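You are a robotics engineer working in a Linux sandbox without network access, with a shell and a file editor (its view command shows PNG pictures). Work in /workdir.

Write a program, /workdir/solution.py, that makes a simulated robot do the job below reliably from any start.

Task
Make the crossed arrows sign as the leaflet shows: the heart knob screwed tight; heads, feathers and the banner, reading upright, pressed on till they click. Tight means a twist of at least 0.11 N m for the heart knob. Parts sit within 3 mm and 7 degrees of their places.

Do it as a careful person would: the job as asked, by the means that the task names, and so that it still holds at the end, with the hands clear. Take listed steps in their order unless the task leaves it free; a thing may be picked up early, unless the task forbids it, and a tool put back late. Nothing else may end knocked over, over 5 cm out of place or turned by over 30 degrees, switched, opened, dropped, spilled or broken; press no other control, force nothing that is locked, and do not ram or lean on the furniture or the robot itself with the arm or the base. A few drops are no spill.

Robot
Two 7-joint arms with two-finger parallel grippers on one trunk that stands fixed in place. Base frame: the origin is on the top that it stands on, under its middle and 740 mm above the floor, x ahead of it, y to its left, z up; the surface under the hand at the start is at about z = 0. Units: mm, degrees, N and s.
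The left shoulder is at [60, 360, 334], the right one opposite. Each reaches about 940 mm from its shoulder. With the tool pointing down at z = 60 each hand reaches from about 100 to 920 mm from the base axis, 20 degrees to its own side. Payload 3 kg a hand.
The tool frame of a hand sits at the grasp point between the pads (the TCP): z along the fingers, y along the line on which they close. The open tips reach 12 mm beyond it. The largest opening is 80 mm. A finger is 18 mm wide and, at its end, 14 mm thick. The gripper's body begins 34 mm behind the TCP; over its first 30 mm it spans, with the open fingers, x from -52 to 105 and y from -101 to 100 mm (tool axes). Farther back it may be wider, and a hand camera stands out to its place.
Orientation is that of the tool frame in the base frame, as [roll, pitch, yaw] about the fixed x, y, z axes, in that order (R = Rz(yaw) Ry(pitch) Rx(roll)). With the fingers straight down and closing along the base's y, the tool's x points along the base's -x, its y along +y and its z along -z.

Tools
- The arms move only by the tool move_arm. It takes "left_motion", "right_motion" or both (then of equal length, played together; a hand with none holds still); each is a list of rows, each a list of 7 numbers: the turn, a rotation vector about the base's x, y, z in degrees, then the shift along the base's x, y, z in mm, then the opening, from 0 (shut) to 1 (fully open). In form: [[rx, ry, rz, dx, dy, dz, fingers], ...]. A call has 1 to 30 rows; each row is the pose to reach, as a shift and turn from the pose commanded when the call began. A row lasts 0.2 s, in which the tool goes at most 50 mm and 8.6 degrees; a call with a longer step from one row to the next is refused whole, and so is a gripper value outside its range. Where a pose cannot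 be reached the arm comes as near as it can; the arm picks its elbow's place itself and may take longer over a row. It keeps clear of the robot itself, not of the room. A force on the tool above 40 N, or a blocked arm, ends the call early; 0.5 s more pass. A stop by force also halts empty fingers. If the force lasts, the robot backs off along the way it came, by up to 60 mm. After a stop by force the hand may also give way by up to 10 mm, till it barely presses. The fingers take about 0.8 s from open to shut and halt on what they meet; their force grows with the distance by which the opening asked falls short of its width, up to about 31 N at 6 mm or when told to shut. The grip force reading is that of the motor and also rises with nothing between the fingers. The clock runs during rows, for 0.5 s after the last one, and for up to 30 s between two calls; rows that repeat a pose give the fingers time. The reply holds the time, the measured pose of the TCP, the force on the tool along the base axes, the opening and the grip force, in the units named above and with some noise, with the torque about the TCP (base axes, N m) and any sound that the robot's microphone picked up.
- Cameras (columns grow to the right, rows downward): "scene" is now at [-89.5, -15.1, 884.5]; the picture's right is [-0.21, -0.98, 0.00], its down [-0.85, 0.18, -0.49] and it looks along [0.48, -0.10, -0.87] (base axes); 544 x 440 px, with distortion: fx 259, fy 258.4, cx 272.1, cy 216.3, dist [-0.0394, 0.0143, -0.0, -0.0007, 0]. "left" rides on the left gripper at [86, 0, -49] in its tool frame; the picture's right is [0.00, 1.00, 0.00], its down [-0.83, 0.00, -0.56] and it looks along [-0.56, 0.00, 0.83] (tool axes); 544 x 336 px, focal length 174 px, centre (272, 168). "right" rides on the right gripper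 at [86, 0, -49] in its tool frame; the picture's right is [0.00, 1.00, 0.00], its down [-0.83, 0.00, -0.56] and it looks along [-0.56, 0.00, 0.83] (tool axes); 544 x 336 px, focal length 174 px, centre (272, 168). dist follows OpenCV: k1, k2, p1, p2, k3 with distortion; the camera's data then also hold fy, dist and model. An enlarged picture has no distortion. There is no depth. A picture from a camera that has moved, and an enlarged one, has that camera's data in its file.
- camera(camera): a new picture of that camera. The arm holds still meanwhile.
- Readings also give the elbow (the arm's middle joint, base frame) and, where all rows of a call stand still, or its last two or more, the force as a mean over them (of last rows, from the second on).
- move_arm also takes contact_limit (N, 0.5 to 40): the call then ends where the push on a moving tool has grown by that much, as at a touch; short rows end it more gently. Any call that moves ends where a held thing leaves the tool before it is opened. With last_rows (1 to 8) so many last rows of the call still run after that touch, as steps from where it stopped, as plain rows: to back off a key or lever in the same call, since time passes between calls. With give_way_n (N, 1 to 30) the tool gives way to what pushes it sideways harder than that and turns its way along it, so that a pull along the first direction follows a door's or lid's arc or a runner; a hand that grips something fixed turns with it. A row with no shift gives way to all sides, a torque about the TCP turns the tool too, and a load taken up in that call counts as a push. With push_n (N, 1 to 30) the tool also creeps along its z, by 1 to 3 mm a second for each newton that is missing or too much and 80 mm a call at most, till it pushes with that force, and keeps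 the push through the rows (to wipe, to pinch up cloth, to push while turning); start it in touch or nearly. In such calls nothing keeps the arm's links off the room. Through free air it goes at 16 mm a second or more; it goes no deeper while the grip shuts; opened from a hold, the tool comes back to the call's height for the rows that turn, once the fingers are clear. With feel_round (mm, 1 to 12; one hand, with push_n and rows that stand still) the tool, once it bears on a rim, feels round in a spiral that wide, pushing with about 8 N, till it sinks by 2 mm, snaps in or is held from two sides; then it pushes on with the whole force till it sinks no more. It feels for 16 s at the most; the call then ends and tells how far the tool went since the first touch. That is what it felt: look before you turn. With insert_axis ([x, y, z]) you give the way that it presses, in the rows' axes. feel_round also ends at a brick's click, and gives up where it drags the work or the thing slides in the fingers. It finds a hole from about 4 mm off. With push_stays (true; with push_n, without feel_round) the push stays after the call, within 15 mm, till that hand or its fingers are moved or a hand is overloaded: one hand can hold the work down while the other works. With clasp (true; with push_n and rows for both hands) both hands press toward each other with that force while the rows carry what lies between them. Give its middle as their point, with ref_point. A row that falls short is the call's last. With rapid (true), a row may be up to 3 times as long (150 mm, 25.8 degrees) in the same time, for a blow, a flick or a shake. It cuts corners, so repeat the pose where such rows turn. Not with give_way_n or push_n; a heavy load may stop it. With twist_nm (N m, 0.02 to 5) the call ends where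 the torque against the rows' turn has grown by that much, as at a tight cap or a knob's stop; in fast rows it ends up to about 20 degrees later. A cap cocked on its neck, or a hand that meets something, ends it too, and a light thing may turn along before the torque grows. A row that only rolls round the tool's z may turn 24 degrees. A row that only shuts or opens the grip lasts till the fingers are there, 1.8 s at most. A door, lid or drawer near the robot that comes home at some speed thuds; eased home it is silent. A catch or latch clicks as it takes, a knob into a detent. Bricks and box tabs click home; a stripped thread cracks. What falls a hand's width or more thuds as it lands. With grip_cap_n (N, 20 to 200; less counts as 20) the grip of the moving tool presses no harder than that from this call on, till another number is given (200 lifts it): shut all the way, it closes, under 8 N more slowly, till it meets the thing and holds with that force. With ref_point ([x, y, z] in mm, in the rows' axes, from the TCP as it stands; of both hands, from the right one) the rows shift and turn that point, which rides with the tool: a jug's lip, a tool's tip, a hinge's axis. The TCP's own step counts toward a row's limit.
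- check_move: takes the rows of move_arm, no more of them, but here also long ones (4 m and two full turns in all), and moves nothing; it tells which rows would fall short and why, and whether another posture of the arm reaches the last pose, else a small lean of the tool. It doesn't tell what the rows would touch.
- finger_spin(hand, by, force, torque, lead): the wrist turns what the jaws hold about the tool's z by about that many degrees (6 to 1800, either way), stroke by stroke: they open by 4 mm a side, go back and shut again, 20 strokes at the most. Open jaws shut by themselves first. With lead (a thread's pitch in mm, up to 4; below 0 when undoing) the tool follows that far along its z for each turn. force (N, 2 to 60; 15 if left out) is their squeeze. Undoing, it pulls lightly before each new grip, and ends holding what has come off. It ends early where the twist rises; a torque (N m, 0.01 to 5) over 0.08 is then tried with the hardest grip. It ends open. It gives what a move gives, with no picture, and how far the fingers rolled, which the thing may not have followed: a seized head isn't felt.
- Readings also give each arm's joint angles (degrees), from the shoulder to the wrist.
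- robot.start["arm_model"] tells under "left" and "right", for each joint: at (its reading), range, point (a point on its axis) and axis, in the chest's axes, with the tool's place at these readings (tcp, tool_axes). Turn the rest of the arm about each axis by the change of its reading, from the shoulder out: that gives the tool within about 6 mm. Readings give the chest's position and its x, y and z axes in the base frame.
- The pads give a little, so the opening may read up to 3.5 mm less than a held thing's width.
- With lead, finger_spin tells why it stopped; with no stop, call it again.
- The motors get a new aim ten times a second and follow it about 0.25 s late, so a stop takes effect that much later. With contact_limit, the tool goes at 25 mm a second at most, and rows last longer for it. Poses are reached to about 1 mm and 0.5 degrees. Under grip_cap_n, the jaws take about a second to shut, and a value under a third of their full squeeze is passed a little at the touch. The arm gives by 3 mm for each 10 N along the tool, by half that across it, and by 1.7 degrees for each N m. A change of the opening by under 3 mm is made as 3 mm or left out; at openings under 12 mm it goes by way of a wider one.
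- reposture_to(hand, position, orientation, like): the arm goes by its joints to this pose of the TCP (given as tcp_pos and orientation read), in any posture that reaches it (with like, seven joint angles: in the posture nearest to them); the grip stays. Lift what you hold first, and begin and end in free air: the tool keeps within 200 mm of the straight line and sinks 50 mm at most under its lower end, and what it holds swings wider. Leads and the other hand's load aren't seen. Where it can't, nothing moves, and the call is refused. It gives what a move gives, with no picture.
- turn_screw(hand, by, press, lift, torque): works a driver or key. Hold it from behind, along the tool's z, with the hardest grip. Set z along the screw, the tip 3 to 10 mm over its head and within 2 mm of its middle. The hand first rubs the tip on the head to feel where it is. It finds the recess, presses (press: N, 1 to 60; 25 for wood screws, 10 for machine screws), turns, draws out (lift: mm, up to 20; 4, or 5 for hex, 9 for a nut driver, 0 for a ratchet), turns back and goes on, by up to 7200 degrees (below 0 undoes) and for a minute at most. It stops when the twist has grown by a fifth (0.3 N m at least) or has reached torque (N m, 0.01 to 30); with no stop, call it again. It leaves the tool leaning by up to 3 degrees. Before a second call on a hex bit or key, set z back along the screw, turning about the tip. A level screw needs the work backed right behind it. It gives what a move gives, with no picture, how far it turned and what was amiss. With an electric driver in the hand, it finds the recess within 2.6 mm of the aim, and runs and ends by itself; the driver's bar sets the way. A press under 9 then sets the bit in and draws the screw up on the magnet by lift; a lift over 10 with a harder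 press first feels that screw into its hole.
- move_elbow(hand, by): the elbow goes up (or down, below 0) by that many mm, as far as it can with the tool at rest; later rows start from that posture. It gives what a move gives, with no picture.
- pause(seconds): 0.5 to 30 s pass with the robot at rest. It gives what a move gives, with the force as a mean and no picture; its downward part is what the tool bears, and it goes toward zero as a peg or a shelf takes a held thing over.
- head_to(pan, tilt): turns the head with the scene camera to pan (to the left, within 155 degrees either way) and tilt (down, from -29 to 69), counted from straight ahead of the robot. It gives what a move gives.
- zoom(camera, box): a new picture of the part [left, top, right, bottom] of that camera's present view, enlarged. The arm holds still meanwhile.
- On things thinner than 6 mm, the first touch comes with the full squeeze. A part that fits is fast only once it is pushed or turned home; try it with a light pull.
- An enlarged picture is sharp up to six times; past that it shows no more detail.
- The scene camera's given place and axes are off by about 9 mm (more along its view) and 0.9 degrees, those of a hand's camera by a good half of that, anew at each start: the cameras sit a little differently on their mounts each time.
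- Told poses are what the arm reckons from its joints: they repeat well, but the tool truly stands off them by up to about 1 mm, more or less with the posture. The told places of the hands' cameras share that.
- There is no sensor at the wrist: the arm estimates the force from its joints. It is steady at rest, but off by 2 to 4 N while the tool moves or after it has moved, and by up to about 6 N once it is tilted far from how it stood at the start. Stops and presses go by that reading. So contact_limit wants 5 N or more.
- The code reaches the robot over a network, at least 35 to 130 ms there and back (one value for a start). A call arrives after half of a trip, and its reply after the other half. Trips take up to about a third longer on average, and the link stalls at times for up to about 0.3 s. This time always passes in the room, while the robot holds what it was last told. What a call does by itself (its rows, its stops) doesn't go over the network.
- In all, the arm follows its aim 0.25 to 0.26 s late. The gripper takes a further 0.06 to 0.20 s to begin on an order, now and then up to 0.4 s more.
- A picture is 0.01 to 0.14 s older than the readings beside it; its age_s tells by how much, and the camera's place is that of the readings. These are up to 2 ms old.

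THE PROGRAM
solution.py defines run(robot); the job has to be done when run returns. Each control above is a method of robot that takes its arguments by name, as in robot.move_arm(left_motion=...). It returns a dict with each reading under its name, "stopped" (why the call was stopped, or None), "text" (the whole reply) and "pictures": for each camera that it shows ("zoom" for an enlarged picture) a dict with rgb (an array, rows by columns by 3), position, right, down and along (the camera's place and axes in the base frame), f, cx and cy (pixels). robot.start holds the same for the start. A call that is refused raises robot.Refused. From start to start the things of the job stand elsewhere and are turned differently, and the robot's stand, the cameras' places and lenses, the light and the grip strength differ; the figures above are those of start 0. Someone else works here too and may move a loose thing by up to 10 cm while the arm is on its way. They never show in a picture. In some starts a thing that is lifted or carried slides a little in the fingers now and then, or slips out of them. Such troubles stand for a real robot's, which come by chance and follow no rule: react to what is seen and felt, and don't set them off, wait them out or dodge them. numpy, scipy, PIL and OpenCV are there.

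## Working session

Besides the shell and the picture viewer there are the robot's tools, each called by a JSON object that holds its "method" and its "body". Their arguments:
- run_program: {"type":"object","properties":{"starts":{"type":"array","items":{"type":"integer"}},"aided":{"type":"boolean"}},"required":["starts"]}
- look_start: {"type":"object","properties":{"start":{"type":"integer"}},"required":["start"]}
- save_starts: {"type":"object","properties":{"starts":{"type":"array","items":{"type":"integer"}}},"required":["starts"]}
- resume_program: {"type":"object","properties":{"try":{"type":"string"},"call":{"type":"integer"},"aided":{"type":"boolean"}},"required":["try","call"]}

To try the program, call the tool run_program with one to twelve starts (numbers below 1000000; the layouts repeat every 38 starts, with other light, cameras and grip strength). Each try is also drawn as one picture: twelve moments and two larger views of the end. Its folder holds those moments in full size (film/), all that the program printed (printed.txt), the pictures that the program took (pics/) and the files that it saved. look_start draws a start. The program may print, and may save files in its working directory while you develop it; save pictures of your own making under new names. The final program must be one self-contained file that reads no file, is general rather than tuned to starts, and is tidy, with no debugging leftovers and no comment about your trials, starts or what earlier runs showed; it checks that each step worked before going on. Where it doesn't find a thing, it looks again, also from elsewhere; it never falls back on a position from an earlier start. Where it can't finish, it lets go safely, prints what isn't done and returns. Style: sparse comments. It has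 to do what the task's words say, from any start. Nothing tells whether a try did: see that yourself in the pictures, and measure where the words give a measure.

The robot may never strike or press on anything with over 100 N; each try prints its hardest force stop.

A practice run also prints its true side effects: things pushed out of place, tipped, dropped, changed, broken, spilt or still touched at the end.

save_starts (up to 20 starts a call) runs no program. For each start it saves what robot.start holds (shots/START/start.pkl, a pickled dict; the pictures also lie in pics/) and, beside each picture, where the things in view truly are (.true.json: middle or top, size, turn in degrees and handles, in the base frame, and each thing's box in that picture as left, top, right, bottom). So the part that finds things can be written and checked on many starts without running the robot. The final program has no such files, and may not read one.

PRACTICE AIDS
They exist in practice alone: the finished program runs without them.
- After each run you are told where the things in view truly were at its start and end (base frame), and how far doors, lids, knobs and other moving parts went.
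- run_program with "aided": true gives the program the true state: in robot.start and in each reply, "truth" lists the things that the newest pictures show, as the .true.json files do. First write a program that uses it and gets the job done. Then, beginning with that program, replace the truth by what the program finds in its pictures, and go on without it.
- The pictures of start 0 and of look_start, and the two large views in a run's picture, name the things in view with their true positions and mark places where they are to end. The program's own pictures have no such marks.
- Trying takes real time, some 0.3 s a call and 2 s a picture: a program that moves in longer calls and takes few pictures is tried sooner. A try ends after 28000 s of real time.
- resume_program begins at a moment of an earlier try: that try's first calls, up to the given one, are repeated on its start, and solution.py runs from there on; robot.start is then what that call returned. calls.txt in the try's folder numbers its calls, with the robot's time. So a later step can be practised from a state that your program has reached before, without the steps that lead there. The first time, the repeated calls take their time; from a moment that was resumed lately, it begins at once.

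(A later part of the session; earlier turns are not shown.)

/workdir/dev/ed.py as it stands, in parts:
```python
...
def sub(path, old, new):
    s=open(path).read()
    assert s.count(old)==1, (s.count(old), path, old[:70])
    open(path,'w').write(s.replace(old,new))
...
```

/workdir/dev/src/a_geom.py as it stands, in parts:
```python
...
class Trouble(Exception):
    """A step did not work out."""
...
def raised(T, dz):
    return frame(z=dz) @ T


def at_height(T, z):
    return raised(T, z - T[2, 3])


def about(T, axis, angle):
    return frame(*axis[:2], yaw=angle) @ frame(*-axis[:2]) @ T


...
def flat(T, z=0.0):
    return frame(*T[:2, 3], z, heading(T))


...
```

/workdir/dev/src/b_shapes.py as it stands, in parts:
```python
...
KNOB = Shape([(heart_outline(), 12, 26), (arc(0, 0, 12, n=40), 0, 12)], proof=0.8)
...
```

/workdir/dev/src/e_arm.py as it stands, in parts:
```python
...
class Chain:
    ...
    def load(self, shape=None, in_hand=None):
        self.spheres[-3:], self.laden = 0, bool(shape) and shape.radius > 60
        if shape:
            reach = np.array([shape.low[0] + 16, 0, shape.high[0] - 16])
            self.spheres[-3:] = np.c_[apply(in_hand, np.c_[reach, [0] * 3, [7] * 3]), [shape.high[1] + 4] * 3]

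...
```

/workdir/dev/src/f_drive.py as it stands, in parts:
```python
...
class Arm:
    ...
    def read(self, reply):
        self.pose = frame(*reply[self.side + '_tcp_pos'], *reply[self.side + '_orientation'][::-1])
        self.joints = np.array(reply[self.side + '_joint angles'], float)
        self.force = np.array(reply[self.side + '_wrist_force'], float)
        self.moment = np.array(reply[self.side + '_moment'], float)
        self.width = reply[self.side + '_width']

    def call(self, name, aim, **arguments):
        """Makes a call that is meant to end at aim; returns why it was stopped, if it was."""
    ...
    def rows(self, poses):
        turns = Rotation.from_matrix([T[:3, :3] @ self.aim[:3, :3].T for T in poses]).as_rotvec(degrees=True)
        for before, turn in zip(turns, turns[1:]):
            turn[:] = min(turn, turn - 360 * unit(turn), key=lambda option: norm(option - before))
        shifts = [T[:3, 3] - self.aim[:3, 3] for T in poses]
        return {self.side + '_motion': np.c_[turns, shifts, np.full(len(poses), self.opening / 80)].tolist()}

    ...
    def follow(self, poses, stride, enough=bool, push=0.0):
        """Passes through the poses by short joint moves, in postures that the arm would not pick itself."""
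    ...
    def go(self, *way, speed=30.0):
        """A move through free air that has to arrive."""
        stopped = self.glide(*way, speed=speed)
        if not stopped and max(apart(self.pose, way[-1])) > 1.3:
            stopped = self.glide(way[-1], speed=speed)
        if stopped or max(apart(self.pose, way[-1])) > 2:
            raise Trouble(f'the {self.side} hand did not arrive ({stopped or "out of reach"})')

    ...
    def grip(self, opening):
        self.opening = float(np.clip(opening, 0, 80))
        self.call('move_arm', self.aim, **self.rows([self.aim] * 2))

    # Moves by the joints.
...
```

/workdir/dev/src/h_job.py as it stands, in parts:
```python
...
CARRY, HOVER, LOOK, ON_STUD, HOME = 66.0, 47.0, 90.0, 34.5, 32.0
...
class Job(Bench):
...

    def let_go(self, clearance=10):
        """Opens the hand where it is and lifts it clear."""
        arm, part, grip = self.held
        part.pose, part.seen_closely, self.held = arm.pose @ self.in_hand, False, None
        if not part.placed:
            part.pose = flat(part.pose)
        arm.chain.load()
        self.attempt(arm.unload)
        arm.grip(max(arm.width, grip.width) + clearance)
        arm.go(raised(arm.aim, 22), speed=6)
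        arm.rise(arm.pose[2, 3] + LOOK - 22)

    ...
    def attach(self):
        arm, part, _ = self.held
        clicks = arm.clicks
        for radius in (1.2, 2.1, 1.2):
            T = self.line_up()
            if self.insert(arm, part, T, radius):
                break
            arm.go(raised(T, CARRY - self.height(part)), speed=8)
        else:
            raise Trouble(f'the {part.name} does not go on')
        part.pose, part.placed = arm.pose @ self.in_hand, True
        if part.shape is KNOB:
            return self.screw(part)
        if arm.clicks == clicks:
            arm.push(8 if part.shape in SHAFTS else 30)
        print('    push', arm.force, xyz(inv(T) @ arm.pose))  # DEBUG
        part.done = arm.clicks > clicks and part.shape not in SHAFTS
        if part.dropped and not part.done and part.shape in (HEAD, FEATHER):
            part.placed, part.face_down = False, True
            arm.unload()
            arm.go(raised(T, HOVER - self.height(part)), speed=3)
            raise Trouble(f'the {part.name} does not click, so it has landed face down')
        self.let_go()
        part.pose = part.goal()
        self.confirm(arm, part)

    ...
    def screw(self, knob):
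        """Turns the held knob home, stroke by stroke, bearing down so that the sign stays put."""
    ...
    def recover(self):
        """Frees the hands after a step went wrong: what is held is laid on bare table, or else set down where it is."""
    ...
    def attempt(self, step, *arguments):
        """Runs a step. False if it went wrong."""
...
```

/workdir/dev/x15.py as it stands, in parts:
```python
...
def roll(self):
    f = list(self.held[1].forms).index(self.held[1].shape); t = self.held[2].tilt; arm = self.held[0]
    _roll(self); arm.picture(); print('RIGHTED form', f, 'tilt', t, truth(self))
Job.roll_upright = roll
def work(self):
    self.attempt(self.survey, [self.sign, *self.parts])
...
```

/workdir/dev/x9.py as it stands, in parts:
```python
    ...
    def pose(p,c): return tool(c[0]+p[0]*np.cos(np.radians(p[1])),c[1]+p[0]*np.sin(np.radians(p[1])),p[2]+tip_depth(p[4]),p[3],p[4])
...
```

```bash
cd /workdir; sed -n 420,790p dev/src/h_job.py
```

```text
        self.let_go()
        part.pose = part.goal()
        self.confirm(arm, part)

    def confirm(self, arm, part):
        """Checks by eye that the part sits in its place. A shaft is done once it lies flat there."""
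        views = [arm.picture(), arm.picture(apply(part.pose, part.shape.corners * 1.3))]
        self.sign.seen_closely = self.refine(self.sign, views)
        there = self.refine(part, views, (1.5, 1.5, 1, 0.5, 1, 2)) and part.in_place(part.pose)
        if not there and not part.done:
            part.pose, part.placed, part.seen_closely = flat(part.pose), False, False
            raise Trouble(f'the {part.name} does not sit right')
        if part.shape in SHAFTS:
            part.done = part.pose[2, 3] < self.height(part) + 3 and abs(part.pose[2, 0]) < 0.025
        if part.done:
            part.pose = flat(part.pose if there else part.goal(), self.height(part))

    def press(self, part):
        """Presses a part that stands in its place home with the shut fingertips."""
        hands = {(arm, yaw): tool(part.spot, 0, part.shape.slabs[0][2] + 12, yaw)
                 for arm in self.arms for yaw in range(0, 360, 30)}
        costs = {(arm, yaw): arm.ease(part.pose @ T, *arm.ascent(part.pose @ T, LOOK)) + arm.handicap
                 + part.doubts[arm, yaw] for (arm, yaw), T in hands.items()}
        key = min(costs, key=costs.get)
        if costs[key] < np.inf:
            arm, local = key[0], hands[key]
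            if not arm.calibrated:
                return self.calibrate(arm)
            part.doubts[key] += 2
            self.approach(arm, part.pose @ local)
            if not self.refine(self.sign, [arm.picture()]):
                return self.search(self.sign)
            self.confirm(arm, part)
            T, clicks = flat(part.pose, self.height(part)) @ local, arm.clicks
            arm.grip(0)
            arm.go(raised(T, 18))
            arm.lower(raised(T, -0.5))
            arm.push(10 if part.shape in SHAFTS else 30, 3)
            proud = arm.pose[2, 3] - T[2, 3]
            print('    press', proud, arm.force)  # DEBUG
            part.done = part.shape not in SHAFTS and (arm.clicks > clicks or proud < 0.3)
            arm.unload()
            arm.go(raised(T, 15), speed=15)
            arm.rise(T[2, 3] + LOOK)
            self.confirm(arm, part)
        if not part.done:
            part.placed = part.shape not in SHAFTS or sum(part.doubts.values()) < 3
            raise Trouble(f'the {part.name} is not pressed home')

    def knob_height(self, arm, knob):
        """Measures how the knob stands on the stud."""
        centred = frame(*self.sign.pose[:2, 3], ON_STUD)
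        views = [arm.picture(apply(centred, KNOB.corners * 1.5))]
        guess = self.match(knob, KNOB, centred, views, 0.2)[0]
        T, score = fit(KNOB, guess, views, (2, 2, 4, 0.3, 0.3, 4), self.cover(knob), 3)
        print('    on stud', xyz(inv(self.sign.pose) @ T), round(score, 2))  # DEBUG
        if score < 0.7 or not knob.in_place(T):
            knob.placed = knob.seen_closely = knob.done
            raise Trouble('the knob is not on the stud')
        knob.pose = flat(T, HOME if knob.done else ON_STUD)
        return T[2, 3]

    def seize(self, knob, angle):
        """Grips the knob on its stud, ready to turn it by this angle or a share of it, which it returns.

        Returns nothing if something else had to be done first.
        """
        def cost(arm, i, turn):
            T = knob.pose @ knob.grips[i].pose
            ease = arm.thread([*arm.ascent(T, LOOK)[::-1], *self.spin(T, turn)], None, 22)[0]
            return ease + angle / turn + arm.handicap + knob.doubts[arm, i]

        mounting = [i for i, grip in enumerate(knob.grips) if grip.mounts]
        shares = angle / np.arange(1, 2 + abs(angle) // 70)
        costs = {way: cost(*way) for way in itertools.product(self.arms, mounting, shares)}
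        arm, i, turn = min(costs, key=costs.get)
        if costs[arm, i, turn] == np.inf:
            raise Trouble('the knob is out of reach')
        if not arm.calibrated:
            return self.calibrate(arm)
        knob.doubts[arm, i] += 2.5
        grip, before = knob.grips[i], knob.pose
        self.approach(arm, *self.spin(knob.pose @ grip.pose, turn))
        if not self.refine(self.sign, [arm.picture()]):
            return self.search(self.sign)
        self.knob_height(arm, knob)
        if apart(before, knob.pose)[1] > 20:
            return None
        arm.grip(70)
        arm.go(raised(knob.pose @ grip.pose, 30))
        if arm.lower(knob.pose @ grip.pose, 1.5) > 2:
            raise Trouble('something is in the way beside the knob')
        self.clasp(arm, knob, grip)
        return turn

    def spin(self, T, angle):
        return [about(T, self.knob.pose[:2, 3], turn) for turn in np.linspace(0, angle, int(abs(angle) / 31) + 2)]

    def turn_sign(self, goal):
        """Turns the sign to this heading by its tight knob, just clear of the table so that the knob takes no twist."""
        sign, knob = self.sign, self.knob
        for _ in range(5):
            if not sign.seen_closely:
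                self.search(sign)
            angle = wrap(goal - heading(sign.pose))
            if abs(angle) < 15:
                return knob.doubts.clear()
            turn = self.seize(knob, angle)
            if not turn:
                continue
            arm, sign.seen_closely = self.held[0], False
            twist = heading(inv(sign.pose) @ knob.pose)  # DEBUG
            before, poses = arm.pose, self.spin(raised(arm.aim, 6), turn)
            while len(poses) > 1 and arm.thread(poses, arm.joints, 25)[1] is None:
                poses.pop()
            try:
                arm.follow(poses, 12)
                print('   lifted', arm.force, arm.pose[2, 3] - before[2, 3], arm.width, len(poses))  # DEBUG
                arm.lower(at_height(arm.aim, before[2, 3]), 1.5)
            finally:
                self.put(sign, flat(arm.pose @ inv(before) @ sign.pose))
            self.let_go(20)
            expected = sign.pose  # DEBUG
            self.observe(arm, sign)
            print('   turned', round(angle), round(turn), sign.seen_closely, xyz(inv(expected) @ sign.pose), 'knob was %.1f' % twist)  # DEBUG

    def screw(self, knob):
        """Turns the held knob home, stroke by stroke, bearing down so that the sign stays put."""
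        arm, push, twists = self.held[0], 10, self.twists

        def rising():
            twists.append(arm.moment[2])
            last = twists[-2:] - np.median(twists)
            return last[-1] > 0.26 or last.mean() > 0.17 or arm.pose[2, 3] < 52

        tight = len(twists) > 1 and self.resists(arm)
        for _ in range(40):
            push = min(20, push + 4 * (self.track(arm, knob) > 5))
            if tight:
                break
            poses = self.stroke(arm, knob, arm.aim, arm.joints)
            if not poses:
                self.regrip(arm, knob)
                poses = self.stroke(arm, knob, arm.aim, arm.joints)
            try:
                stopped = arm.follow([arm.aim, *poses], 8, rising, push)
                print('    turn', len(poses), np.round(np.array(twists[-len(poses) - 1:]) * 100), arm.force, arm.joints.round())  # DEBUG
                tight = stopped and self.resists(arm)
            except Trouble:
                pass
        else:
            raise Trouble('the knob does not get tight')
        self.let_go(20)
        self.sign.seen_closely = self.refine(self.sign, [arm.picture()])
        if self.knob_height(arm, knob) > HOME + 1.5:
            raise Trouble('the knob is not yet down')
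        knob.pose, knob.done = at_height(knob.pose, HOME), True
        knob.doubts.clear()

    def stroke(self, arm, knob, T, start):
        """The poses through which the hand can turn the knob from T. They lie close where the heart stands upright."""
        T, turned = tool(*T[:3, 3], heading(T) + 180), heading(inv(self.sign.pose) @ knob.pose)
        angles = sorted((turned - mark) % 360 for mark in (-1, 4, *range(45, 360, 45)))
        poses = [T] + [about(T, knob.pose[:2, 3], -angle) for angle in angles if 3 < angle < 290]
        return next((poses[1:n] for n in range(len(poses), 1, -1) if arm.thread(poses[:n], start, 8)[0] < np.inf), [])

    def resists(self, arm):
        """Turns the held knob on by a few degrees, till it is plain whether it takes a firm twist."""
        twists, idle, axis = [], np.median(self.twists), (arm.pose @ self.in_hand)[:2, 3]

        def firm():
            return len(twists) > 2 and np.mean(twists[-3:]) > TIGHT

        def plain():
            twists.append(arm.moment[2] - idle)
            return firm() or len(twists) > 2 and np.mean(twists) < 0.13

        arm.follow([about(arm.aim, axis, -angle) for angle in (1.5, 3, 4.5, 7, 10, 14)], 8, plain, 15)
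        print('    twist', np.round(np.array(twists) * 100), arm.force, arm.width)  # DEBUG
        return firm()

    def track(self, arm, knob):
        """Finds the sign under the held knob; returns how far it has turned along."""
        self.check_grip()
        held, view = arm.pose @ self.in_hand, arm.picture()
        held, before = frame(*held[:2, 3], ON_STUD, heading(held)), frame(*held[:2, 3], 0, heading(self.sign.pose))
        shafts = [(part.shape, part.colour, part.seat) for part in self.parts if part.shape in SHAFTS]
        self.put(self.sign, sign_turn(before, [view], shafts, (-100, 12)))
        knob.pose = held
        if not self.refine(self.sign, [view], reach=6.0) or arm.pose[2, 3] < 52:
            self.sign.seen_closely = False
            raise Trouble('the sign is not under the knob as it should be')
        knob.pose = held
        print('    track', xyz(inv(self.sign.pose) @ held)[[0, 1, 5]], 'along %.1f' % heading(inv(self.sign.pose) @ before))  # DEBUG
        return heading(inv(self.sign.pose) @ before)

    def regrip(self, arm, knob):
        """Lets go of the knob, turns the hand back and grips it again."""
        arm.unload()
        knob.pose, self.held = at_height(knob.pose, ON_STUD), None
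        arm.chain.load()
        arm.grip(78)
        options = []
        for grip in (grip for grip in knob.grips if grip.mounts):
            T = knob.pose @ grip.pose
            back = (heading(T) - heading(arm.pose) + 45) % 360 - 45
            shares = np.linspace(0, 1, int(abs(back) / 70) + 2)[1:]
            way = [between(arm.pose, about(T, T[:2, 3], -back), share) for share in shares]
            way = [about(W, W[:2, 3], back * share) for W, share in zip(way, shares)]
            cost, run = arm.thread(way, arm.joints, 13)
            if run:
                options.append((len(self.stroke(arm, knob, T, run[-1])), -cost, grip, way))
        length, _, grip, way = max(options, key=lambda option: option[:2], default=(0, 0, None, None))
        if not length:
            raise Trouble('the knob cannot be turned from here')
        if arm.follow(way, 13):
            raise Trouble('the hand met something beside the knob')
        view = arm.picture(apply(knob.pose, KNOB.corners * 1.4))
        seen, score = fit(KNOB, knob.pose, [view], (2, 2, 3, 0.1, 0.1, 5), reach=4)
        print('      knob', xyz(inv(knob.pose) @ seen), round(score, 2))  # DEBUG
        if score < 0.6:
            raise Trouble('the knob is not where it was left')
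        if norm((seen - knob.pose)[:2, 3]) > 2.5 or abs(heading(inv(knob.pose) @ seen)) > 4:
            knob.pose = frame(*seen[:2, 3], ON_STUD, heading(seen))
            arm.go(knob.pose @ grip.pose, speed=8)
        self.clasp(arm, knob, grip)

    # The whole.

    def advance(self, part):
        """Does the next thing that the part needs."""
        if not self.sign.seen_closely:
            vantages = [] if self.sign.pose is None else self.vantages(self.sign.pose[:2, 3], 190)
            if vantages and not vantages[0][0].calibrated:
                return self.calibrate(vantages[0][0])
            return self.search(self.sign)
        if self.facing is None:
            self.facing = heading(self.sign.pose)
        if part.pose is None:
            return self.search(part)
        if part.placed:
            return self.seize(part, -90) and self.screw(part) if part is self.knob else self.press(part)
        angle = self.knob.done and not part.pose[2, 3] and self.easing(part)
        if angle:
            self.sign.doubts[part] += 0.5
            return self.turn_sign(heading(self.sign.pose) + angle)
        seats = self.seat_costs(part, part.goal())
        stuck = sum(part.doubts[arm] for arm in self.arms) > 2 + 2 * part.doubts['nudges']
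        way = None if stuck else self.plan(part, seats)
        if way is None:
            if not part.seen_closely:
                return self.search(part)
            if min(seats.values()) == np.inf:
                raise Trouble(f'the seat of the {part.name} is out of reach')
            return self.nudge(part)
        arm, i, like, spot = way
        if not arm.calibrated:
            return self.calibrate(arm)
        T = arm.above(levelled(part.pose) @ part.grips[i].pose, LOOK)
        before, shape, known = part.pose, part.shape, part.seen_closely
        if not known or max(apart(arm.pose, T)) > 30 or np.abs(arm.joints - like).max() > 50:
            part.doubts.update({(arm, i): 4, (arm, 'way'): 3})
            self.use(arm).travel(T, like)
            astray = strides(like[None], arm.joints)[0, 0] > 50
            part.doubts.subtract({(arm, i): 2 if astray else 4, (arm, 'way'): 3})
            if not self.observe(arm, part):
                return self.search(part)
            if not known or astray or part.placed or part.shape is not shape or max(apart(before, part.pose)) > 8:
                return
        self.take(arm, part, i)
        if part.fallen and spot is None:
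            return self.right()
        self.lift()
        if spot is None:
            self.sign.doubts[part, arm, i] += 2.5
            self.attach()
        else:
            part.relays += 1
            self.lay(itertools.chain([spot], itertools.islice(self.spots(part, arm, part.grips[i], spot, seats), 3)))

    def put_down(self):
        arm, part, grip = self.held
        arm.rise(CARRY + grip.pose[2, 3], 8)
        self.lay(itertools.islice(self.spots(part, arm, grip, arm.pose @ self.in_hand), 40))

    def aloft(self):
        arm, part, grip = self.held
        return arm.width > 5 and arm.pose[2, 3] > grip.pose[2, 3] + 5 and not part.placed

    def recover(self):
        """Frees the hands after a step went wrong: what is held is laid on bare table, or else set down where it is."""
        for _ in range(3):
            if self.held and self.aloft():
                self.attempt(self.put_down)
        if self.held:
            arm, part, grip = self.held
            part.dropped |= arm.width < grip.width - 8 or self.aloft()
            if self.aloft():
                self.attempt(arm.lower, at_height(arm.pose, grip.pose[2, 3]))
            self.let_go()
        for arm in self.arms:
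            if arm.pose[2, 3] < LOOK:
                arm.unload()
                arm.rise(LOOK + 14, 10)

    def attempt(self, step, *arguments):
        """Runs a step. False if it went wrong."""
        try:
            step(*arguments)
        except Exception as trouble:
            print(f'Setback: {trouble}.')
            print('      at', self.robot.n, [f'{f.name}:{f.lineno}' for f in _tb.extract_tb(trouble.__traceback__)][1:])  # DEBUG
            return False
        return True

    def complete(self, part):
        """Works on a part till it is on; gives up after several setbacks."""
        setbacks = 0
        part.done or print('==', part.name, 'call', self.robot.n)  # DEBUG
        for _ in range(60):
            if part.done or setbacks > 11:
                break
            if not self.attempt(self.advance, part):
                setbacks += 1
                self.attempt(self.recover)
        return part.done

    def review(self):
        """Looks the sign over from up to three sides; what is not seen in its place counts as not done."""
        unseen = [part for part in self.parts if part.done and part.shape not in SHAFTS]
        for arm in self.tour(self.sign):
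            if self.observe(arm, self.sign):
                unseen = [part for part in unseen if not self.sits(arm, part)]
            if not unseen:
                break
        for part in unseen:
            part.done = False

    def sits(self, arm, part):
        view = arm.picture(apply(part.pose, part.shape.corners * 1.3))
        T, score = fit(part.shape, part.pose, [view], (1.5, 1.5, 1, 0.5, 1, 2), self.cover(part), 4)
        print('   review', part.name, xyz(inv(part.goal()) @ T), round(score, 2))  # DEBUG
        return score > 0.55 and part.in_place(T)

    def work(self):
        self.attempt(self.survey, [self.sign, *self.parts])
        for _ in range(2):
            if not all(self.complete(part) or part.placed for part in self.parts):
                break
            for _ in range(3):
                turned = self.knob.done and abs(wrap(heading(self.sign.pose) - self.facing)) > 25
                if turned and not self.attempt(self.turn_sign, self.facing):
                    self.attempt(self.recover)
            if self.attempt(self.review) and all(part.done for part in self.parts):
                break

    def withdraw(self):
        self.attempt(self.recover)
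        for arm in sorted(self.arms, key=lambda arm: np.allclose(arm.joints, arm.parked, atol=1)):
            self.attempt(arm.park)


def run(robot):
    job = Job(robot)
    job.work()
    job.withdraw()
    undone = [part.name for part in job.parts if not part.done]
    print(f'Not done: {", ".join(undone)}.' if undone else 'The sign is finished.')
```

```bash
cd /workdir; cat dev/ed.py dev/final.sh dev/mk.sh dev/x8.py dev/sb.sh dev/tr.sh dev/t96.py; ls runs | tail -15
```

```text
A='dev/src/a_geom.py'; B='dev/src/b_shapes.py'; C='dev/src/c_fit.py'; D='dev/src/d_find.py'; E='dev/src/e_arm.py'; F='dev/src/f_drive.py'; G='dev/src/g_look.py'; H='dev/src/h_job.py'
def sub(path, old, new):
    s=open(path).read()
    assert s.count(old)==1, (s.count(old), path, old[:70])
    open(path,'w').write(s.replace(old,new))
def cut(path, first, upto, new):
    s=open(path).read()
    assert s.count(first)==1, (s.count(first), first)
    a=s.index(first); b=len(s) if upto is None else s.index(upto,a+1)
    open(path,'w').write(s[:a]+new+s[b:])
#!/bin/bash
# final.sh: the clean build
cd /workdir; cat dev/src/[a-z]_*.py | grep -v "# DEBUG$" > solution.py; python3 -m py_compile solution.py
python3 - <<'P'
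import ast,builtins,re
src=open('/workdir/solution.py').read(); t=ast.parse(src)
stored={n.id for n in ast.walk(t) if isinstance(n,ast.Name) and isinstance(n.ctx,ast.Store)}|{n.name for n in ast.walk(t) if isinstance(n,(ast.FunctionDef,ast.ClassDef))}|{a.arg for a in ast.walk(t) if isinstance(a,ast.arg)}|{(a.asname or a.name) for n in ast.walk(t) if isinstance(n,(ast.Import,ast.ImportFrom)) for a in n.names}|{h.name for h in ast.walk(t) if isinstance(h,ast.ExceptHandler)}
loaded={n.id for n in ast.walk(t) if isinstance(n,ast.Name) and isinstance(n.ctx,ast.Load)}
attrs={n.attr for n in ast.walk(t) if isinstance(n,ast.Attribute) and isinstance(n.ctx,ast.Load)}
print('undefined',loaded-stored-set(dir(builtins)))
print('unused',{s for s in stored if s and s not in loaded and s not in attrs}-{'run','_','__init__'})
print('unread attrs',{n.attr for n in ast.walk(t) if isinstance(n,ast.Attribute) and isinstance(n.ctx,ast.Store)}-attrs)
for f in ast.walk(t):
    if isinstance(f,ast.FunctionDef):
        s={n.id for n in ast.walk(f) if isinstance(n,ast.Name) and isinstance(n.ctx,ast.Store)}|{a.arg for a in f.args.args}; l={n.id for n in ast.walk(f) if isinstance(n,ast.Name) and isinstance(n.ctx,ast.Load)}
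        if s-l-{'_','self'}: print('  local unused',f.name,s-l-{'_','self'})
L=src.splitlines(); print(len(L),'lines;',sum(len(l)>120 for l in L),'over 120;',sum(len(l)>130 for l in L),'over 130;','DEBUG' in src, len(re.findall(r'print\(',src)),'prints')
P
#!/bin/bash
# mk.sh tail.py : solution.py = src + debug hooks + tail
cd /workdir; cat dev/src/[a-z]_*.py dev/dbg.py "$1" > solution.py; python3 -m py_compile solution.py


import sys as _sys, io as _io
_run = run
def run(robot):
    robot=Spy(robot); out=_sys.stdout; buf=_io.StringIO(); _sys.stdout=buf; t0=_tm.process_time()
    try: _run(robot)
    except Exception: _tb.print_exc(limit=-4,file=buf)
    _sys.stdout=out; t=buf.getvalue(); open('trace.txt','w').write(t); print(t.splitlines()[-1][:100],'setbacks',t.count('Setback'),'calls',robot.n,'cpu %.0f'%(_tm.process_time()-t0))
    dump()
#!/bin/bash
# sb.sh run [n]: setbacks of a run
grep -A1 "Setback\|STOP\|REFUSED\|^==\|slid\|DROP" /workdir/runs/$1/trace.txt | grep "Setback\|STOP\|REFUSED\|^==\|slid\|DROP\| at [0-9]" | sed "s/  */ /g; s/'//g; s/\[ /[/g; s/Setback: /SB /; s/advance:/adv:/; s/; the commanded pose is now the measured one//; s/(the readings are from after the stop)//; s/it found no way there; nothing moved//; s/reposture_to/repo/" | awk '/^ at /{printf "%s",$0; next}{printf "\n%s",$0}' | cut -c1-210 | uniq -c | sed 's/^ *1 //; s/^ *//' | head -${2:-30}; echo
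#!/bin/bash
# tr.sh run from-pattern [n] [drop-pattern]: compact trace
sed -n "/$2/,\$p" /workdir/runs/$1/trace.txt | grep -v "TEXT\|${4:-ZZZ}" | sed "s/  */ /g; s/\[ /[/g; s/'//g; s/attempt:[0-9]*, //; s/advance:/adv:/" | cut -c1-170 | uniq -c | sed 's/^ *1 //; s/^ *//' | head -${3:-40}
import glob,re,os,pickle,numpy as np
rows=[]
for d in sorted(glob.glob('/workdir/runs/0[45]*')):
    k=int(os.path.basename(d)[:3])
    if k not in (42,48,50,51): continue
    T=[re.sub(r' +',' ',l.strip()) for l in open(d+'/trace.txt')]
    num=lambda l:[float(x) for x in re.findall(r'-?\d+\.?\d*',l.split('[')[1].split(']')[0])]
    a=next(i for i,l in enumerate(T) if l.startswith('== heart')); c0=int(T[a].split()[-1])
    stud=next((l for l in T[a:] if l.startswith('on stud')),None); tr=next((l for l in T[a:] if l.startswith('track')),None)
    if not stud: continue
    L=pickle.load(open(d+'/log.pkl','rb'))
    # the first camera call that is followed by repostures at knob height
    for i in range(c0,len(L)-3):
        if L[i][0]=='camera' and L[i+1][0]=='reposture_to' and not isinstance(L[i+1][2],str) and 55<L[i+1][1]['position'][2]<66: break
    s=L[i+1][1]['hand']; p=next(j for j in range(i,0,-1) if isinstance(L[j][2],dict) and s+'_tcp_pos' in L[j][2]); L[i]=L[p]; f=lambda j:'%.1f/%.0f/%.0f'%(L[j][2][s+'_tcp_pos'][2],L[j][2][s+'_wrist_force'][2],(L[j][2][s+'_orientation'][2]-L[i][2][s+'_orientation'][2]+180)%360-180) if not isinstance(L[j][2],str) else 'X'
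    rows.append((num(stud)[5],os.path.basename(d).replace('_start',':'),num(tr),[f(j) for j in range(i,i+4)]))
for r in sorted(rows): print(r[0],r[1],*r[2],*r[3])
050_start1096
050_start1097
051_start1066
051_start1067
051_start1068
051_start1071
051_start1073
051_start1075
051_start1077
051_start1082
051_start1086
051_start1092
051_start1098
051_start1100
replay
```

```bash
cd /workdir/dev; ./sb.sh 051_start1075 14; grep -n "lifted" ../runs/051_start1075/trace.txt | head; grep -n -A12 -m1 "lifted" ../runs/051_start1075/trace.txt | cut -c1-220; cat cl.py
```

```text
== white shaft call 15
== brown shaft call 119
== heart knob call 168
== white head call 351
STOP 367 move_arm stopped in row 7 (right hand): the held thing left the tool
SB the right hand did not arrive (stopped in row 7 (right hand): the held thing left the tool). at 367 [adv:2143, lift:1723, go:900]
== brown head call 425
== white feather call 469
STOP 497 move_arm stopped in row 1 (right hand): the force on the tool passed its limit at 40 N ; the commanded pose is now the me
SB the sign is nowhere to be seen. at 540 [adv:2116, turn_sign:1974, search:1407]
SB the sign is nowhere to be seen. at 571 [adv:2106, search:1407]
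SB the sign is nowhere to be seen. at 602 [adv:2106, search:1407]
SB the sign is nowhere to be seen. at 633 [adv:2106, search:1407]

144:   lifted [-1.5 -1.6 -4.2] 5.700000000000003 42.4 6
144:   lifted [-1.5 -1.6 -4.2] 5.700000000000003 42.4 6
145-   STOP 497 move_arm stopped in row 1 (right hand): the force on the tool passed its limit at 40 N (the readings are from after the stop); the commanded pose is now the me
146-   turned -150 -150 False [ 0. -0.  0.  0.  0.  0.] knob was 3.9
147-Setback: the sign is nowhere to be seen.
148-      at 540 ['advance:2116', 'turn_sign:1974', 'search:1407']
149-Setback: the sign is nowhere to be seen.
150-      at 571 ['advance:2106', 'search:1407']
151-Setback: the sign is nowhere to be seen.
152-      at 602 ['advance:2106', 'search:1407']
153-Setback: the sign is nowhere to be seen.
154-      at 633 ['advance:2106', 'search:1407']
155-Setback: the sign is nowhere to be seen.
156-      at 664 ['advance:2106', 'search:1407']
import sys, pickle, numpy as np
np.set_printoptions(precision=1, suppress=True, linewidth=220)
L=pickle.load(open(f'/workdir/runs/{sys.argv[1]}/log.pkl','rb'))
a,b=int(sys.argv[2]),int(sys.argv[3]); side=sys.argv[4] if len(sys.argv)>4 else None
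for i in range(a,min(b+1,len(L))):
    n,kw,r=L[i]
    if isinstance(r,str): print(i,n,'REFUSED',r[:80]); continue
    if n in('camera','zoom','check_move'): print(i,n,kw.get('camera',''),r['text'][:200].replace('\n',' | ') if n=='check_move' else ''); continue
    s=side or kw.get('hand') or ('left' if 'left_motion' in kw else 'right')
    m=kw.get(s+'_motion'); o={k:v for k,v in kw.items() if k in('push_n','contact_limit','twist_nm')}
    f=lambda v:' '.join('%.1f'%x for x in v); g=lambda v:' '.join('%.0f'%x for x in v)
    print(i,n[:4],s[0],'t%.0f'%r['time_s'],len(m) if m else '',o or '','|',f(r[s+'_tcp_pos']),'|',g(r[s+'_orientation']),'| q',g(r[s+'_joint angles']),'| F',g(r[s+'_wrist_force']),'w%.1f'%r[s+'_width'],(r['stopped'] or '')[:50],r.get('heard',''))
```

```bash
cd /workdir; python3 dev/t96.py | head -20; cd dev; ./tr.sh 051_start1082 "== heart" 60 "held\|      knob"
```

```text
-19.3 051:1082 -1.0 0.3 28.7 63.8/-4/0 63.9/7/0 63.7/7/-24 63.7/7/-29
-5.4 048:1043 0.3 0.4 28.7 64.1/-2/0 64.0/8/0 64.0/7/-24 64.0/7/-30
-4.5 051:1086 -0.3 0.2 28.8 63.6/-3/0 63.6/7/0 63.3/7/-25 63.3/8/-30
-4.3 050:1094 0.0 -0.7 29.2 64.0/-5/0 63.7/14/0 63.6/10/-26 63.6/10/-31
-0.9 050:1065 0.4 -0.1 29.0 63.4/-0/0 63.3/8/0 63.1/7/-25 63.2/7/-30
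-0.0 050:1069 -0.0 -0.7 28.7 64.8/-1/0 63.8/3/0 64.0/7/-24 64.0/6/-29
-0.0 051:1073 0.3 0.1 29.2 64.5/0/0 64.5/9/0 64.3/8/-25 64.3/8/-30
0.2 050:1097 -0.8 -0.2 28.8 64.6/4/0 64.6/10/-0 64.4/10/-25 64.4/10/-30
0.6 050:1088 0.0 -0.7 29.2 62.9/2/0 62.9/9/0 62.9/10/-25 62.9/9/-30
0.7 050:1090 0.1 0.8 28.9 64.8/1/0 64.8/11/-0 64.7/11/-25 64.7/11/-30
0.8 042:279 0.9 -0.4 29.4 63.8/4/0 63.8/11/0 63.5/9/-25 63.5/12/-30
1.5 042:82 -0.3 0.1 29.2 67.4/2/0 67.4/9/0 67.1/7/-25 67.1/8/-30
1.6 050:1072 0.2 -0.6 28.8 64.5/-1/0 64.4/9/-0 64.3/9/-25 64.3/10/-30
1.8 042:59 -0.2 -0.0 29.0 63.9/-1/0 63.9/7/0 63.5/9/-25 63.5/7/-30
1.9 050:1091 0.3 -0.3 29.2 63.9/0/0 62.6/8/-0 62.7/13/-25 62.7/14/-30
2.3 050:1096 -1.2 0.1 28.8 63.7/-1/0 63.7/8/0 63.6/8/-24 63.6/10/-30
2.3 051:1098 0.0 -0.9 28.3 63.9/1/0 63.6/18/0 63.6/21/-24 63.6/22/-29
2.5 051:1071 -0.8 -0.1 28.9 64.7/1/0 64.6/12/0 64.7/12/-25 64.7/12/-30
2.5 051:1100 -0.4 -0.0 29.1 64.3/-2/0 64.2/12/-0 64.4/13/-25 64.4/12/-30
2.9 050:1089 0.4 0.5 29.2 64.6/2/0 64.6/9/-0 64.3/7/-25 64.3/8/-30
== heart knob call 194
saw sign [258. -31. -2.7 0.5 -0.6 78.3] 0.78 0.93 
saw sign [264.2 -36.4 -2.7 0.3 0.7 78.4] 0.78 0.86 
saw sign [265.8 -27.9 -3.6 -0.5 -0.1 78.5] 0.79 0.9 
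mount right [1.9 -0.9 -3.6 -0.3 0.6 0.1] 0.49
saw heart knob [306.4 -399.7 0. 0. 0. 175.6] 0.98 0.98 
saw heart knob [305.6 -400. 0. 0. 0. 175.7] 1.0 0.99 
fit heart knob [-0.1 0.2 -0.7 0. 0. -0.1] 0.97
grip heart knob right 14 42.5 [0.2 0. 0.3 0.1 0.2 -0.1] [0.1 1.7 -1.8] [-5. 20. -18. 155. -133. -9. -200.]
fit sign [1.4 -0.2 -0.3 0. -0.1 -0.1] 0.91
fit sign [-0.1 -0. -0.3 0.1 -0.1 0. ] 0.92
off [-0.8 2. 18.6 0. 0.2 0.8]
fit sign [-0.1 -0.1 0. 0. -0.1 0. ] 0.91
off [0.6 0.1 -0.2 -0.1 -0.1 -0.2]
short -0.09 [-1. 0.7 -4.5] [-0.2 -0.1 0.6 0.1 0.2 0.3] 125.7
fit sign [1. -0.3 -0.3 0.1 -0. -0.5] 0.93
track [-1. 0.3 28.7] along -0.0
turn 4 [7. -12. -9. -1. -7.] [-1.6 2.1 5.8] [85. 33. -36. 126. -143. -31. 78.]
fit sign [-0.5 -0.6 -0.1 -0. -0. 0.9] 0.84
track [0.5 0.6 -89.6] along 0.1
turn 7 [-5. -15. -10. -20. -12. 10. -17. -19.] [-0.4 1.1 7.6] [86. 32. -36. 128. -142. -30. 78.]
fit sign [-0.9 -1. -0.3 -0. 0. 1. ] 0.88
track [1. 1. -1.] along 0.0
turn 1 [-18. -4.] [3.7 0.2 6.2] [91. 35. -41. 128. -136. -32. 117.]
fit sign [-1.1 -0. -0.2 0. -0. 1. ] 0.95
track [1.1 0. -45.1] along -0.0
turn 5 [-13. -11. -14. -20. -16. -2.] [-0.9 4.3 6.5] [86. 32. -36. 128. -141. -30. 76.]
fit sign [-0.9 -1. -0.2 -0. -0. 0.9] 0.89
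track [0.9 1. 90.3] along 0.1
turn 1 [-1. -2.] [3. 0.6 5.1] [91. 35. -41. 128. -136. -32. 117.]
fit sign [-1.2 0.1 -0. 0. -0. 1. ] 0.92
track [1.2 -0.1 44.9] along 0.0
turn 6 [-22. -8. 3. -20. -12. -27. -17.] [-5.4 -0.8 5.6] [83. 33. -34. 125. -144. -31. 78.]
fit sign [-0.6 -1.2 -0.2 -0. -0. 1. ] 0.85
track [0.6 1.2 -179.7] along -0.0
turn 7 [-4. -6. -8. -7. -24. -4. -2. -18.] [-2.7 -0.8 8.6] [85. 34. -35. 126. -142. -31. 77.]
fit sign [0. -0.6 -0.3 -0. -0. 1. ] 0.86
track [-0. 0.6 -89.9] along 0.0
turn 7 [-4. -11. -17. -9. -8. -13. -8. -21.] [3.7 0.2 5.5] [86. 33. -35. 127. -142. -31. 79.]
fit sign [-0.2 -0.4 -0.1 0. -0. 1. ] 0.87
track [0.2 0.4 -0.9] along 0.0
turn 6 [-8. -17. -10. -13. -7. -25. -3.] [-0.1 0.5 8.3] [86. 32. -35. 127. -142. -30. 78.]
fit sign [-0.5 -0.3 -0.2 -0. -0. 1. ] 0.87
track [0.5 0.3 90.1] along -0.0
turn 1 [-6. -8.] [2. -2.5 7.1] [91. 35. -41. 128. -136. -32. 118.]
fit sign [-0.8 0.3 -0. 0. -0. -0.5] 0.92
track [0.8 -0.3 44.7] along -0.0
turn 6 [-9. -12. -8. -9. -14. -8. -12.] [-4.1 -2.9 6.6] [85. 34. -35. 125. -142. -31. 77.]
fit sign [-0.5 -0.5 -0.2 -0. -0. 0.9] 0.86
track [0.5 0.5 -179.9] along 0.1
turn 7 [-12. -21. -20. -6. -8. -25. -23. 35.] [-0.9 -3. 7.5] [83. 34. -33. 125. -144. -31. 34.]
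twist [34. 68. 84.] [-1.9 0.8 11.1] 42.8
fit sign [0.6 -0.2 -0.2 0. -0.1 0.3] 0.85
track [-0.6 0.2 -25.2] along 23.2
fit sign [-0.7 -0.2 0.1 -0. -0.1 -0.9] 0.86
on stud [-0.3 0.3 31.1 -0.3 0.3 -19.3] 0.98
== white head call 403
saw white head [165.8 -229.8 0. 0. 0. -157.9] 0.94 1.0 
fit white head [0.7 0.5 -0.6 -0. 0. 0.1] 0.99
grip white head left 4 43.6 [0.2 -0.2 0.1 -0. -0.1 -0.1] [-0.7 -1.1 -1.4] [37. 49. 38. 114. -36. 30. -61.]
```

```bash
cd /workdir/dev; python3 cl.py 051_start1075 486 503 | cut -c1-230; grep -n STOP ../runs/051_start1092/trace.txt | cut -c1-100
```

```text
486 repo r t632   | 339.9 -444.8 58.0 | 180 0 -128 | q 83 40 -75 165 87 38 -125 | F 1 -2 1 w69.7  
487 move r t634 2  | 339.9 -444.9 58.0 | 180 0 -128 | q 83 40 -75 165 87 38 -125 | F 1 -2 2 w42.7  
488 repo r t635   | 339.9 -444.8 62.6 | -180 0 -128 | q 84 37 -77 166 84 36 -124 | F -1 -1 -6 w42.4  
489 repo r t636   | 337.9 -447.2 64.6 | -180 0 -158 | q 84 36 -77 166 83 35 -94 | F -1 -1 -6 w42.4  
490 repo r t638   | 335.3 -447.0 64.1 | 180 0 172 | q 84 36 -77 166 83 35 -64 | F -1 -2 -5 w42.4  
491 repo r t639   | 332.6 -446.0 64.4 | -180 0 142 | q 85 36 -78 167 83 35 -34 | F 0 -1 -6 w42.4  
492 repo r t641   | 331.4 -444.3 64.7 | -180 0 112 | q 86 35 -78 167 83 35 -4 | F 0 -2 -4 w42.4  
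493 repo r t642   | 330.4 -441.6 63.7 | 180 0 82 | q 86 36 -78 167 84 36 26 | F -2 -2 -4 w42.4  
494 repo r t643   | 330.4 -441.4 62.5 | 180 -0 82 | q 85 36 -77 167 84 35 26 | F -2 -1 -4 w42.4  
495 repo r t644   | 330.6 -441.3 60.1 | 180 -0 82 | q 84 34 -76 167 84 33 26 | F 0 -1 -4 w42.4  
496 repo r t645   | 330.0 -441.1 58.5 | 180 0 82 | q 83 34 -75 167 85 33 25 | F -0 -1 -1 w42.4  
497 move r t646 2  | 330.1 -441.2 58.1 | 180 0 82 | q 83 34 -75 167 85 32 25 | F -0 -1 1 w62.9 stopped in row 1 (right hand): the force on the to 
498 repo r t647   | 330.8 -441.0 61.7 | -180 0 82 | q 85 35 -77 167 84 34 26 | F 0 -1 -5 w42.4  
499 repo r t648   | 330.5 -441.1 73.4 | -180 0 82 | q 90 37 -82 168 82 37 29 | F -0 0 -6 w42.4  
500 repo r t649   | 330.3 -441.2 78.8 | -180 0 82 | q 93 38 -85 169 81 38 29 | F -1 -0 -4 w42.4  
501 repo r t650   | 330.4 -441.3 78.9 | -180 0 82 | q 93 38 -85 169 81 38 29 | F -1 -0 -4 w42.4  
502 repo r t650   | 331.1 -440.9 85.9 | -180 0 82 | q 95 43 -87 169 81 44 30 | F -0 -1 -5 w42.4  
503 repo r t652   | 330.7 -441.0 102.7 | -180 0 82 | q 100 50 -92 170 80 51 32 | F 1 -3 -5 w42.4  
165:   STOP 569 move_arm stopped in row 1 (right hand): the force on the tool passed its limit at 49
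185:   STOP 851 reposture_to stopped (right hand): the held thing left the tool; the commanded pose 
```

```bash
cd /workdir; python3 - <<'P'
exec(open('dev/ed.py').read())
sub(F,"""        self.opening = float(np.clip(opening, 0, 80))
        self.call('move_arm', self.aim, **self.rows([self.aim] * 2))
""","""        \"\"\"Sets the fingers. After a call that was stopped they would go back as they were, so it is repeated.\"\"\"
        self.opening = float(np.clip(opening, 0, 80))
        if all(self.call('move_arm', self.aim, **self.rows([self.aim] * 2)) for _ in range(4)):
            raise Trouble(f'the {self.side} fingers were stopped')
""")
sub(H,"""        part.pose, part.seen_closely, self.held = arm.pose @ self.in_hand, False, None
        if not part.placed:
            part.pose = flat(part.pose)
        arm.chain.load()
        self.attempt(arm.unload)
        arm.grip(max(arm.width, grip.width) + clearance)
        arm.go(raised(arm.aim, 22), speed=6)
""","""        part.pose, part.seen_closely = arm.pose @ self.in_hand, False
        if not part.placed:
            part.pose = flat(part.pose)
        self.attempt(arm.unload)
        self.release(max(arm.width, grip.width) + clearance)
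        arm.go(raised(arm.aim, 22), speed=6)
""")
sub(H,"""    def let_go(self, clearance=10):
""","""    def release(self, opening):
        arm, _, grip = self.held
        arm.grip(opening)
        if arm.width < grip.width + 1:
            raise Trouble(f'the {arm.side} fingers do not open')
        arm.chain.load()
        self.held = None

    def let_go(self, clearance=10):
""")
sub(H,"""        knob.pose, self.held = at_height(knob.pose, ON_STUD), None
        arm.chain.load()
        arm.grip(78)
""","""        knob.pose = at_height(knob.pose, ON_STUD)
        self.release(78)
""")
sub(H,"""        \"\"\"Does the next thing that the part needs.\"\"\"
""","""        \"\"\"Does the next thing that the part needs.\"\"\"
        if self.held:
            return self.recover()
""")
sub(H,"""        if part.shape is KNOB:
            return self.screw(part)
        if arm.clicks == clicks:
""","""        if part.shape is KNOB:
            arm.follow([about(arm.aim, part.pose[:2, 3], -angle) for angle in (0, 1, 2, 4, 7, 12)], 8, push=12)
            return self.screw(part)
        if arm.clicks == clicks:
""")
sub(H,"for mark in (-1, 4, *range(45, 360, 45)))","for mark in (-22, -10, -1, 4, *range(45, 360, 45)))")
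P
grep -n "\.grip(" dev/src/*.py; grep -n "49[3-9]" runs/051_start1075/calls.txt | head -8 | cut -c1-160; grep -n "passed its limit" runs/051_start1075/calls.txt | cut -c1-200; cat dev/dbg.py
```

```text
dev/src/h_job.py:224:            arm.grip(0)
dev/src/h_job.py:244:        arm.grip(grip.width + 10)
dev/src/h_job.py:284:        arm.grip(0)
dev/src/h_job.py:309:        arm.grip(opening)
dev/src/h_job.py:462:            arm.grip(0)
dev/src/h_job.py:516:        arm.grip(70)
364:364 493.1 s move_arm
365:365 494.8 s move_arm
366:366 494.9 s check_move
367:367 497.1 s move_arm
368:368 497.3 s check_move
369:369 497.4 s check_move
370:370 498.6 s move_arm
371:371 498.7 s camera


# ---- debugging hooks (development only)
import pickle as _pk, time as _tm, traceback as _tb
LOG = []; QUIET = False
class Spy:
    def __init__(s, robot):
        s._r = robot; s.start = robot.start; s.Refused = robot.Refused; s.truth = {t['name']: t for t in robot.start.get('truth', [])}; s.n = 0
        LOG.append(('start', {}, robot.start))
    def __getattr__(s, name):
        def f(**kw):
            s.n += 1
            try: r = getattr(s._r, name)(**kw)
            except s.Refused as e:
                LOG.append((name, kw, str(e))); QUIET or print('   REFUSED', s.n, name, np.round(kw.get('position', 0)), np.round(kw.get('like', 0)), str(e)[:150]); raise
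            LOG.append((name, kw, r))
            for t in r.get('truth', []): s.truth[t['name']] = t
            if r.get('stopped') and not any(k in kw for k in ('twist_nm', 'contact_limit')): print('   STOP', s.n, name, r['stopped'][:150])
            for k in r:
                if any(w in k for w in ('sound', 'hear', 'mic')): print('   SOUND', s.n, k, r[k])
            for line in r.get('text', '').splitlines():
                if any(w in line.lower() for w in ('click', 'thud', 'crack', 'sound', 'heard')): print('   TEXT', s.n, line[:160])
            return r
        return f
def dump():
    out = []
    for n, kw, r in LOG:
        if isinstance(r, dict) and r.get('pictures'):
            r = dict(r, pictures={k: dict(p, rgb=cv2.imencode('.png', np.asarray(p['rgb']))[1]) for k, p in r['pictures'].items()})
        out.append((n, kw, r))
    _pk.dump(out, open('log.pkl', 'wb'))
np.set_printoptions(precision=1, suppress=True, linewidth=200)
def xyz(T): return np.r_[T[:3,3],Rotation.from_matrix(T[:3,:3]).as_euler('xyz',degrees=True)]
FITS = []; _SHAPES = [SIGN, *SHAFTS, HEAD, FEATHER, BANNER, KNOB, *[s for f in FALLEN.values() for s in f.values()], *TIPPED]
_vi = View.__init__
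def _init(s, *a, **k): _vi(s, *a, **k); s.call = len(LOG) - 1
View.__init__ = _init
_fit = fit
def fit(shape, T, views, spread, others=(), reach=5.0):
    out = _fit(shape, T, views, spread, others, reach)
    FITS.append((len(LOG) - 1, _SHAPES.index(shape), T, [(v.call, v.pose, v.hand, v.table) for v in views], spread, [(_SHAPES.index(s), P) for s, P in others], reach, *out))
    return out
_dump = dump
def dump(): _dump(); _pk.dump(FITS, open('fits.pkl', 'wb'))
```

```bash
cd /workdir; python3 - <<'P'
exec(open('dev/ed.py').read())
sub(H,"""        arm, _, grip = self.held
        arm.grip(opening)
        if arm.width < grip.width + 1:
            raise Trouble(f'the {arm.side} fingers do not open')
        arm.chain.load()
""","""        arm = self.held[0]
        arm.grip(opening)
        arm.chain.load()
""")
P
sed -n 495,499p runs/051_start1075/calls.txt
cat dev/x8.py > dev/x9.py; cat >> dev/x9.py <<'P'

_run8 = run
def run(robot):
    if robot.start['time_s'] < 100: return _run8(robot)
    show = lambda r: print(np.array(r['right_tcp_pos']), np.array(r['right_joint angles']), r['right_width'], np.array(r['right_wrist_force']), str(r['stopped'])[:60])
    r = robot.start; show(r)
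    for _ in range(4):
        r = robot.move_arm(right_motion=[[0, 0, 0, 0, 0, 0, 62.4 / 80]] * 2); show(r)
        if not r['stopped']: break
    for dz in (3, 10):
        r = robot.reposture_to(hand='right', position=(np.array(r['right_tcp_pos']) + (0, 0, dz)).tolist(), orientation=r['right_orientation'], like=r['right_joint angles']); show(r)
P
dev/mk.sh dev/x9.py
```

```text
495 644.2 s reposture_to
496 645.0 s reposture_to
497 645.9 s move_arm
498 646.8 s reposture_to
499 647.8 s reposture_to
```

{"method": "resume_program", "body": {"try": "051_start1075", "call": 496}}

```text
start 1075: the program ran to its end; ended at 649 s after 4 calls; force stops 1, the hardest at 40 N; side effects: none; picture: runs/052_start1075/film.png
truly, at the start (base frame, mm): round sign middle [339.0, -441.0, 21.0], turned -87.0 degrees; white arrow shaft middle [438.0, -181.0, 12.0], turned -95.0 degrees; brown arrow shaft middle [281.0, -634.0, 12.0], turned 24.0 degrees; white arrow head middle [420.0, -745.0, 5.0], turned 146.0 degrees; white arrow feather middle [100.0, -176.0, 5.0], turned -175.0 degrees; brown arrow head middle [278.0, -123.0, 5.0], turned -45.0 degrees; brown arrow feather middle [521.0, -767.0, 5.0], turned -167.0 degrees; word banner middle [475.0, -646.0, 5.0], turned 64.0 degrees; leaflet middle [607.0, -287.0, 133.0], turned -87.0 degrees; red short wedge block middle [422.0, 33.0, 9.0], turned -3.0 degrees; pink long wedge block middle [428.0, 106.0, 9.0], turned 4.0 degrees; white square block middle [428.0, 177.0, 9.0], turned -176.0 degrees; pink slim slant block middle [283.0, 31.0, 9.0], turned 4.0 degrees; red square block middle [283.0, 104.0, 9.0], turned -178.0 degrees
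truly, at the end (base frame, mm): round sign middle [335.0, -442.0, 21.0], turned 123.0 degrees; white arrow shaft middle [335.0, -442.0, 29.0], turned 168.0 degrees; brown arrow shaft middle [335.0, -442.0, 29.0], turned -102.0 degrees; white arrow head middle [242.0, -422.0, 37.0], turned 168.0 degrees; white arrow feather middle [100.0, -176.0, 5.0], turned -175.0 degrees; brown arrow head middle [315.0, -535.0, 37.0], turned -102.0 degrees; brown arrow feather middle [521.0, -767.0, 5.0], turned -167.0 degrees; heart knob middle [336.0, -441.0, 45.0], turned 127.0 degrees; word banner middle [475.0, -646.0, 5.0], turned 64.0 degrees; leaflet middle [607.0, -287.0, 133.0], turned -87.0 degrees; quilt frame middle [358.0, 355.0, 18.0], turned -90.0 degrees; pink long wedge block middle [428.0, 531.0, 9.0], turned 177.0 degrees; leaflet middle [632.0, 355.0, 133.0], turned -90.0 degrees; pink slim slant block middle [428.0, 606.0, 9.0], turned 177.0 degrees; red short wedge block middle [276.0, 604.0, 9.0], turned -178.0 degrees
truly, parts that move: light switch rocker turns from -7 (shut) to 7 (open) degrees: 7 at the start, 7 to 7 on the way, 7 at the end
[ 330.3 -441.3   58.7] [ 83.3  34.  -75.  166.8  85.   32.6  25.3] 42.4 [-0.1 -1.  -1.4] None
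[ 330.4 -441.4   58.3] [ 83.1  34.  -74.8 166.8  85.2  32.5  25.3] 61.8 [-0.5 -0.8  1.4] stopped in row 1 (right hand): the force on the tool passed 
[ 330.3 -441.4   58.4] [ 83.1  34.  -74.8 166.8  85.2  32.6  25.3] 62.6 [-0.5 -0.7  1.1] None
[ 330.2 -441.3   61.1] [ 83.4  31.7 -75.7 167.2  83.1  30.7  26.2] 62.6 [-0.9 -1.   0.7] None
[ 330.4 -441.5   70.9] [ 87.6  29.6 -81.  168.4  78.5  29.7  29.4] 62.6 [-2.   0.   1.3] None
```

```bash
cd /workdir; dev/final.sh; cp solution.py dev/clean_053.py; rm -rf dev/src_053; cp -r dev/src dev/src_053; dev/mk.sh dev/x8.py; python3 -c "
print({s:s%38 for s in (1113,1130,1120,1102,1103,1105,1107,1110,1116,1124,1133,1137)})"
```

```text
undefined set()
unused set()
unread attrs set()
2220 lines; 0 over 120; 0 over 130; False 7 prints
{1113: 11, 1130: 28, 1120: 18, 1102: 0, 1103: 1, 1105: 3, 1107: 5, 1110: 8, 1116: 14, 1124: 22, 1133: 31, 1137: 35}
```

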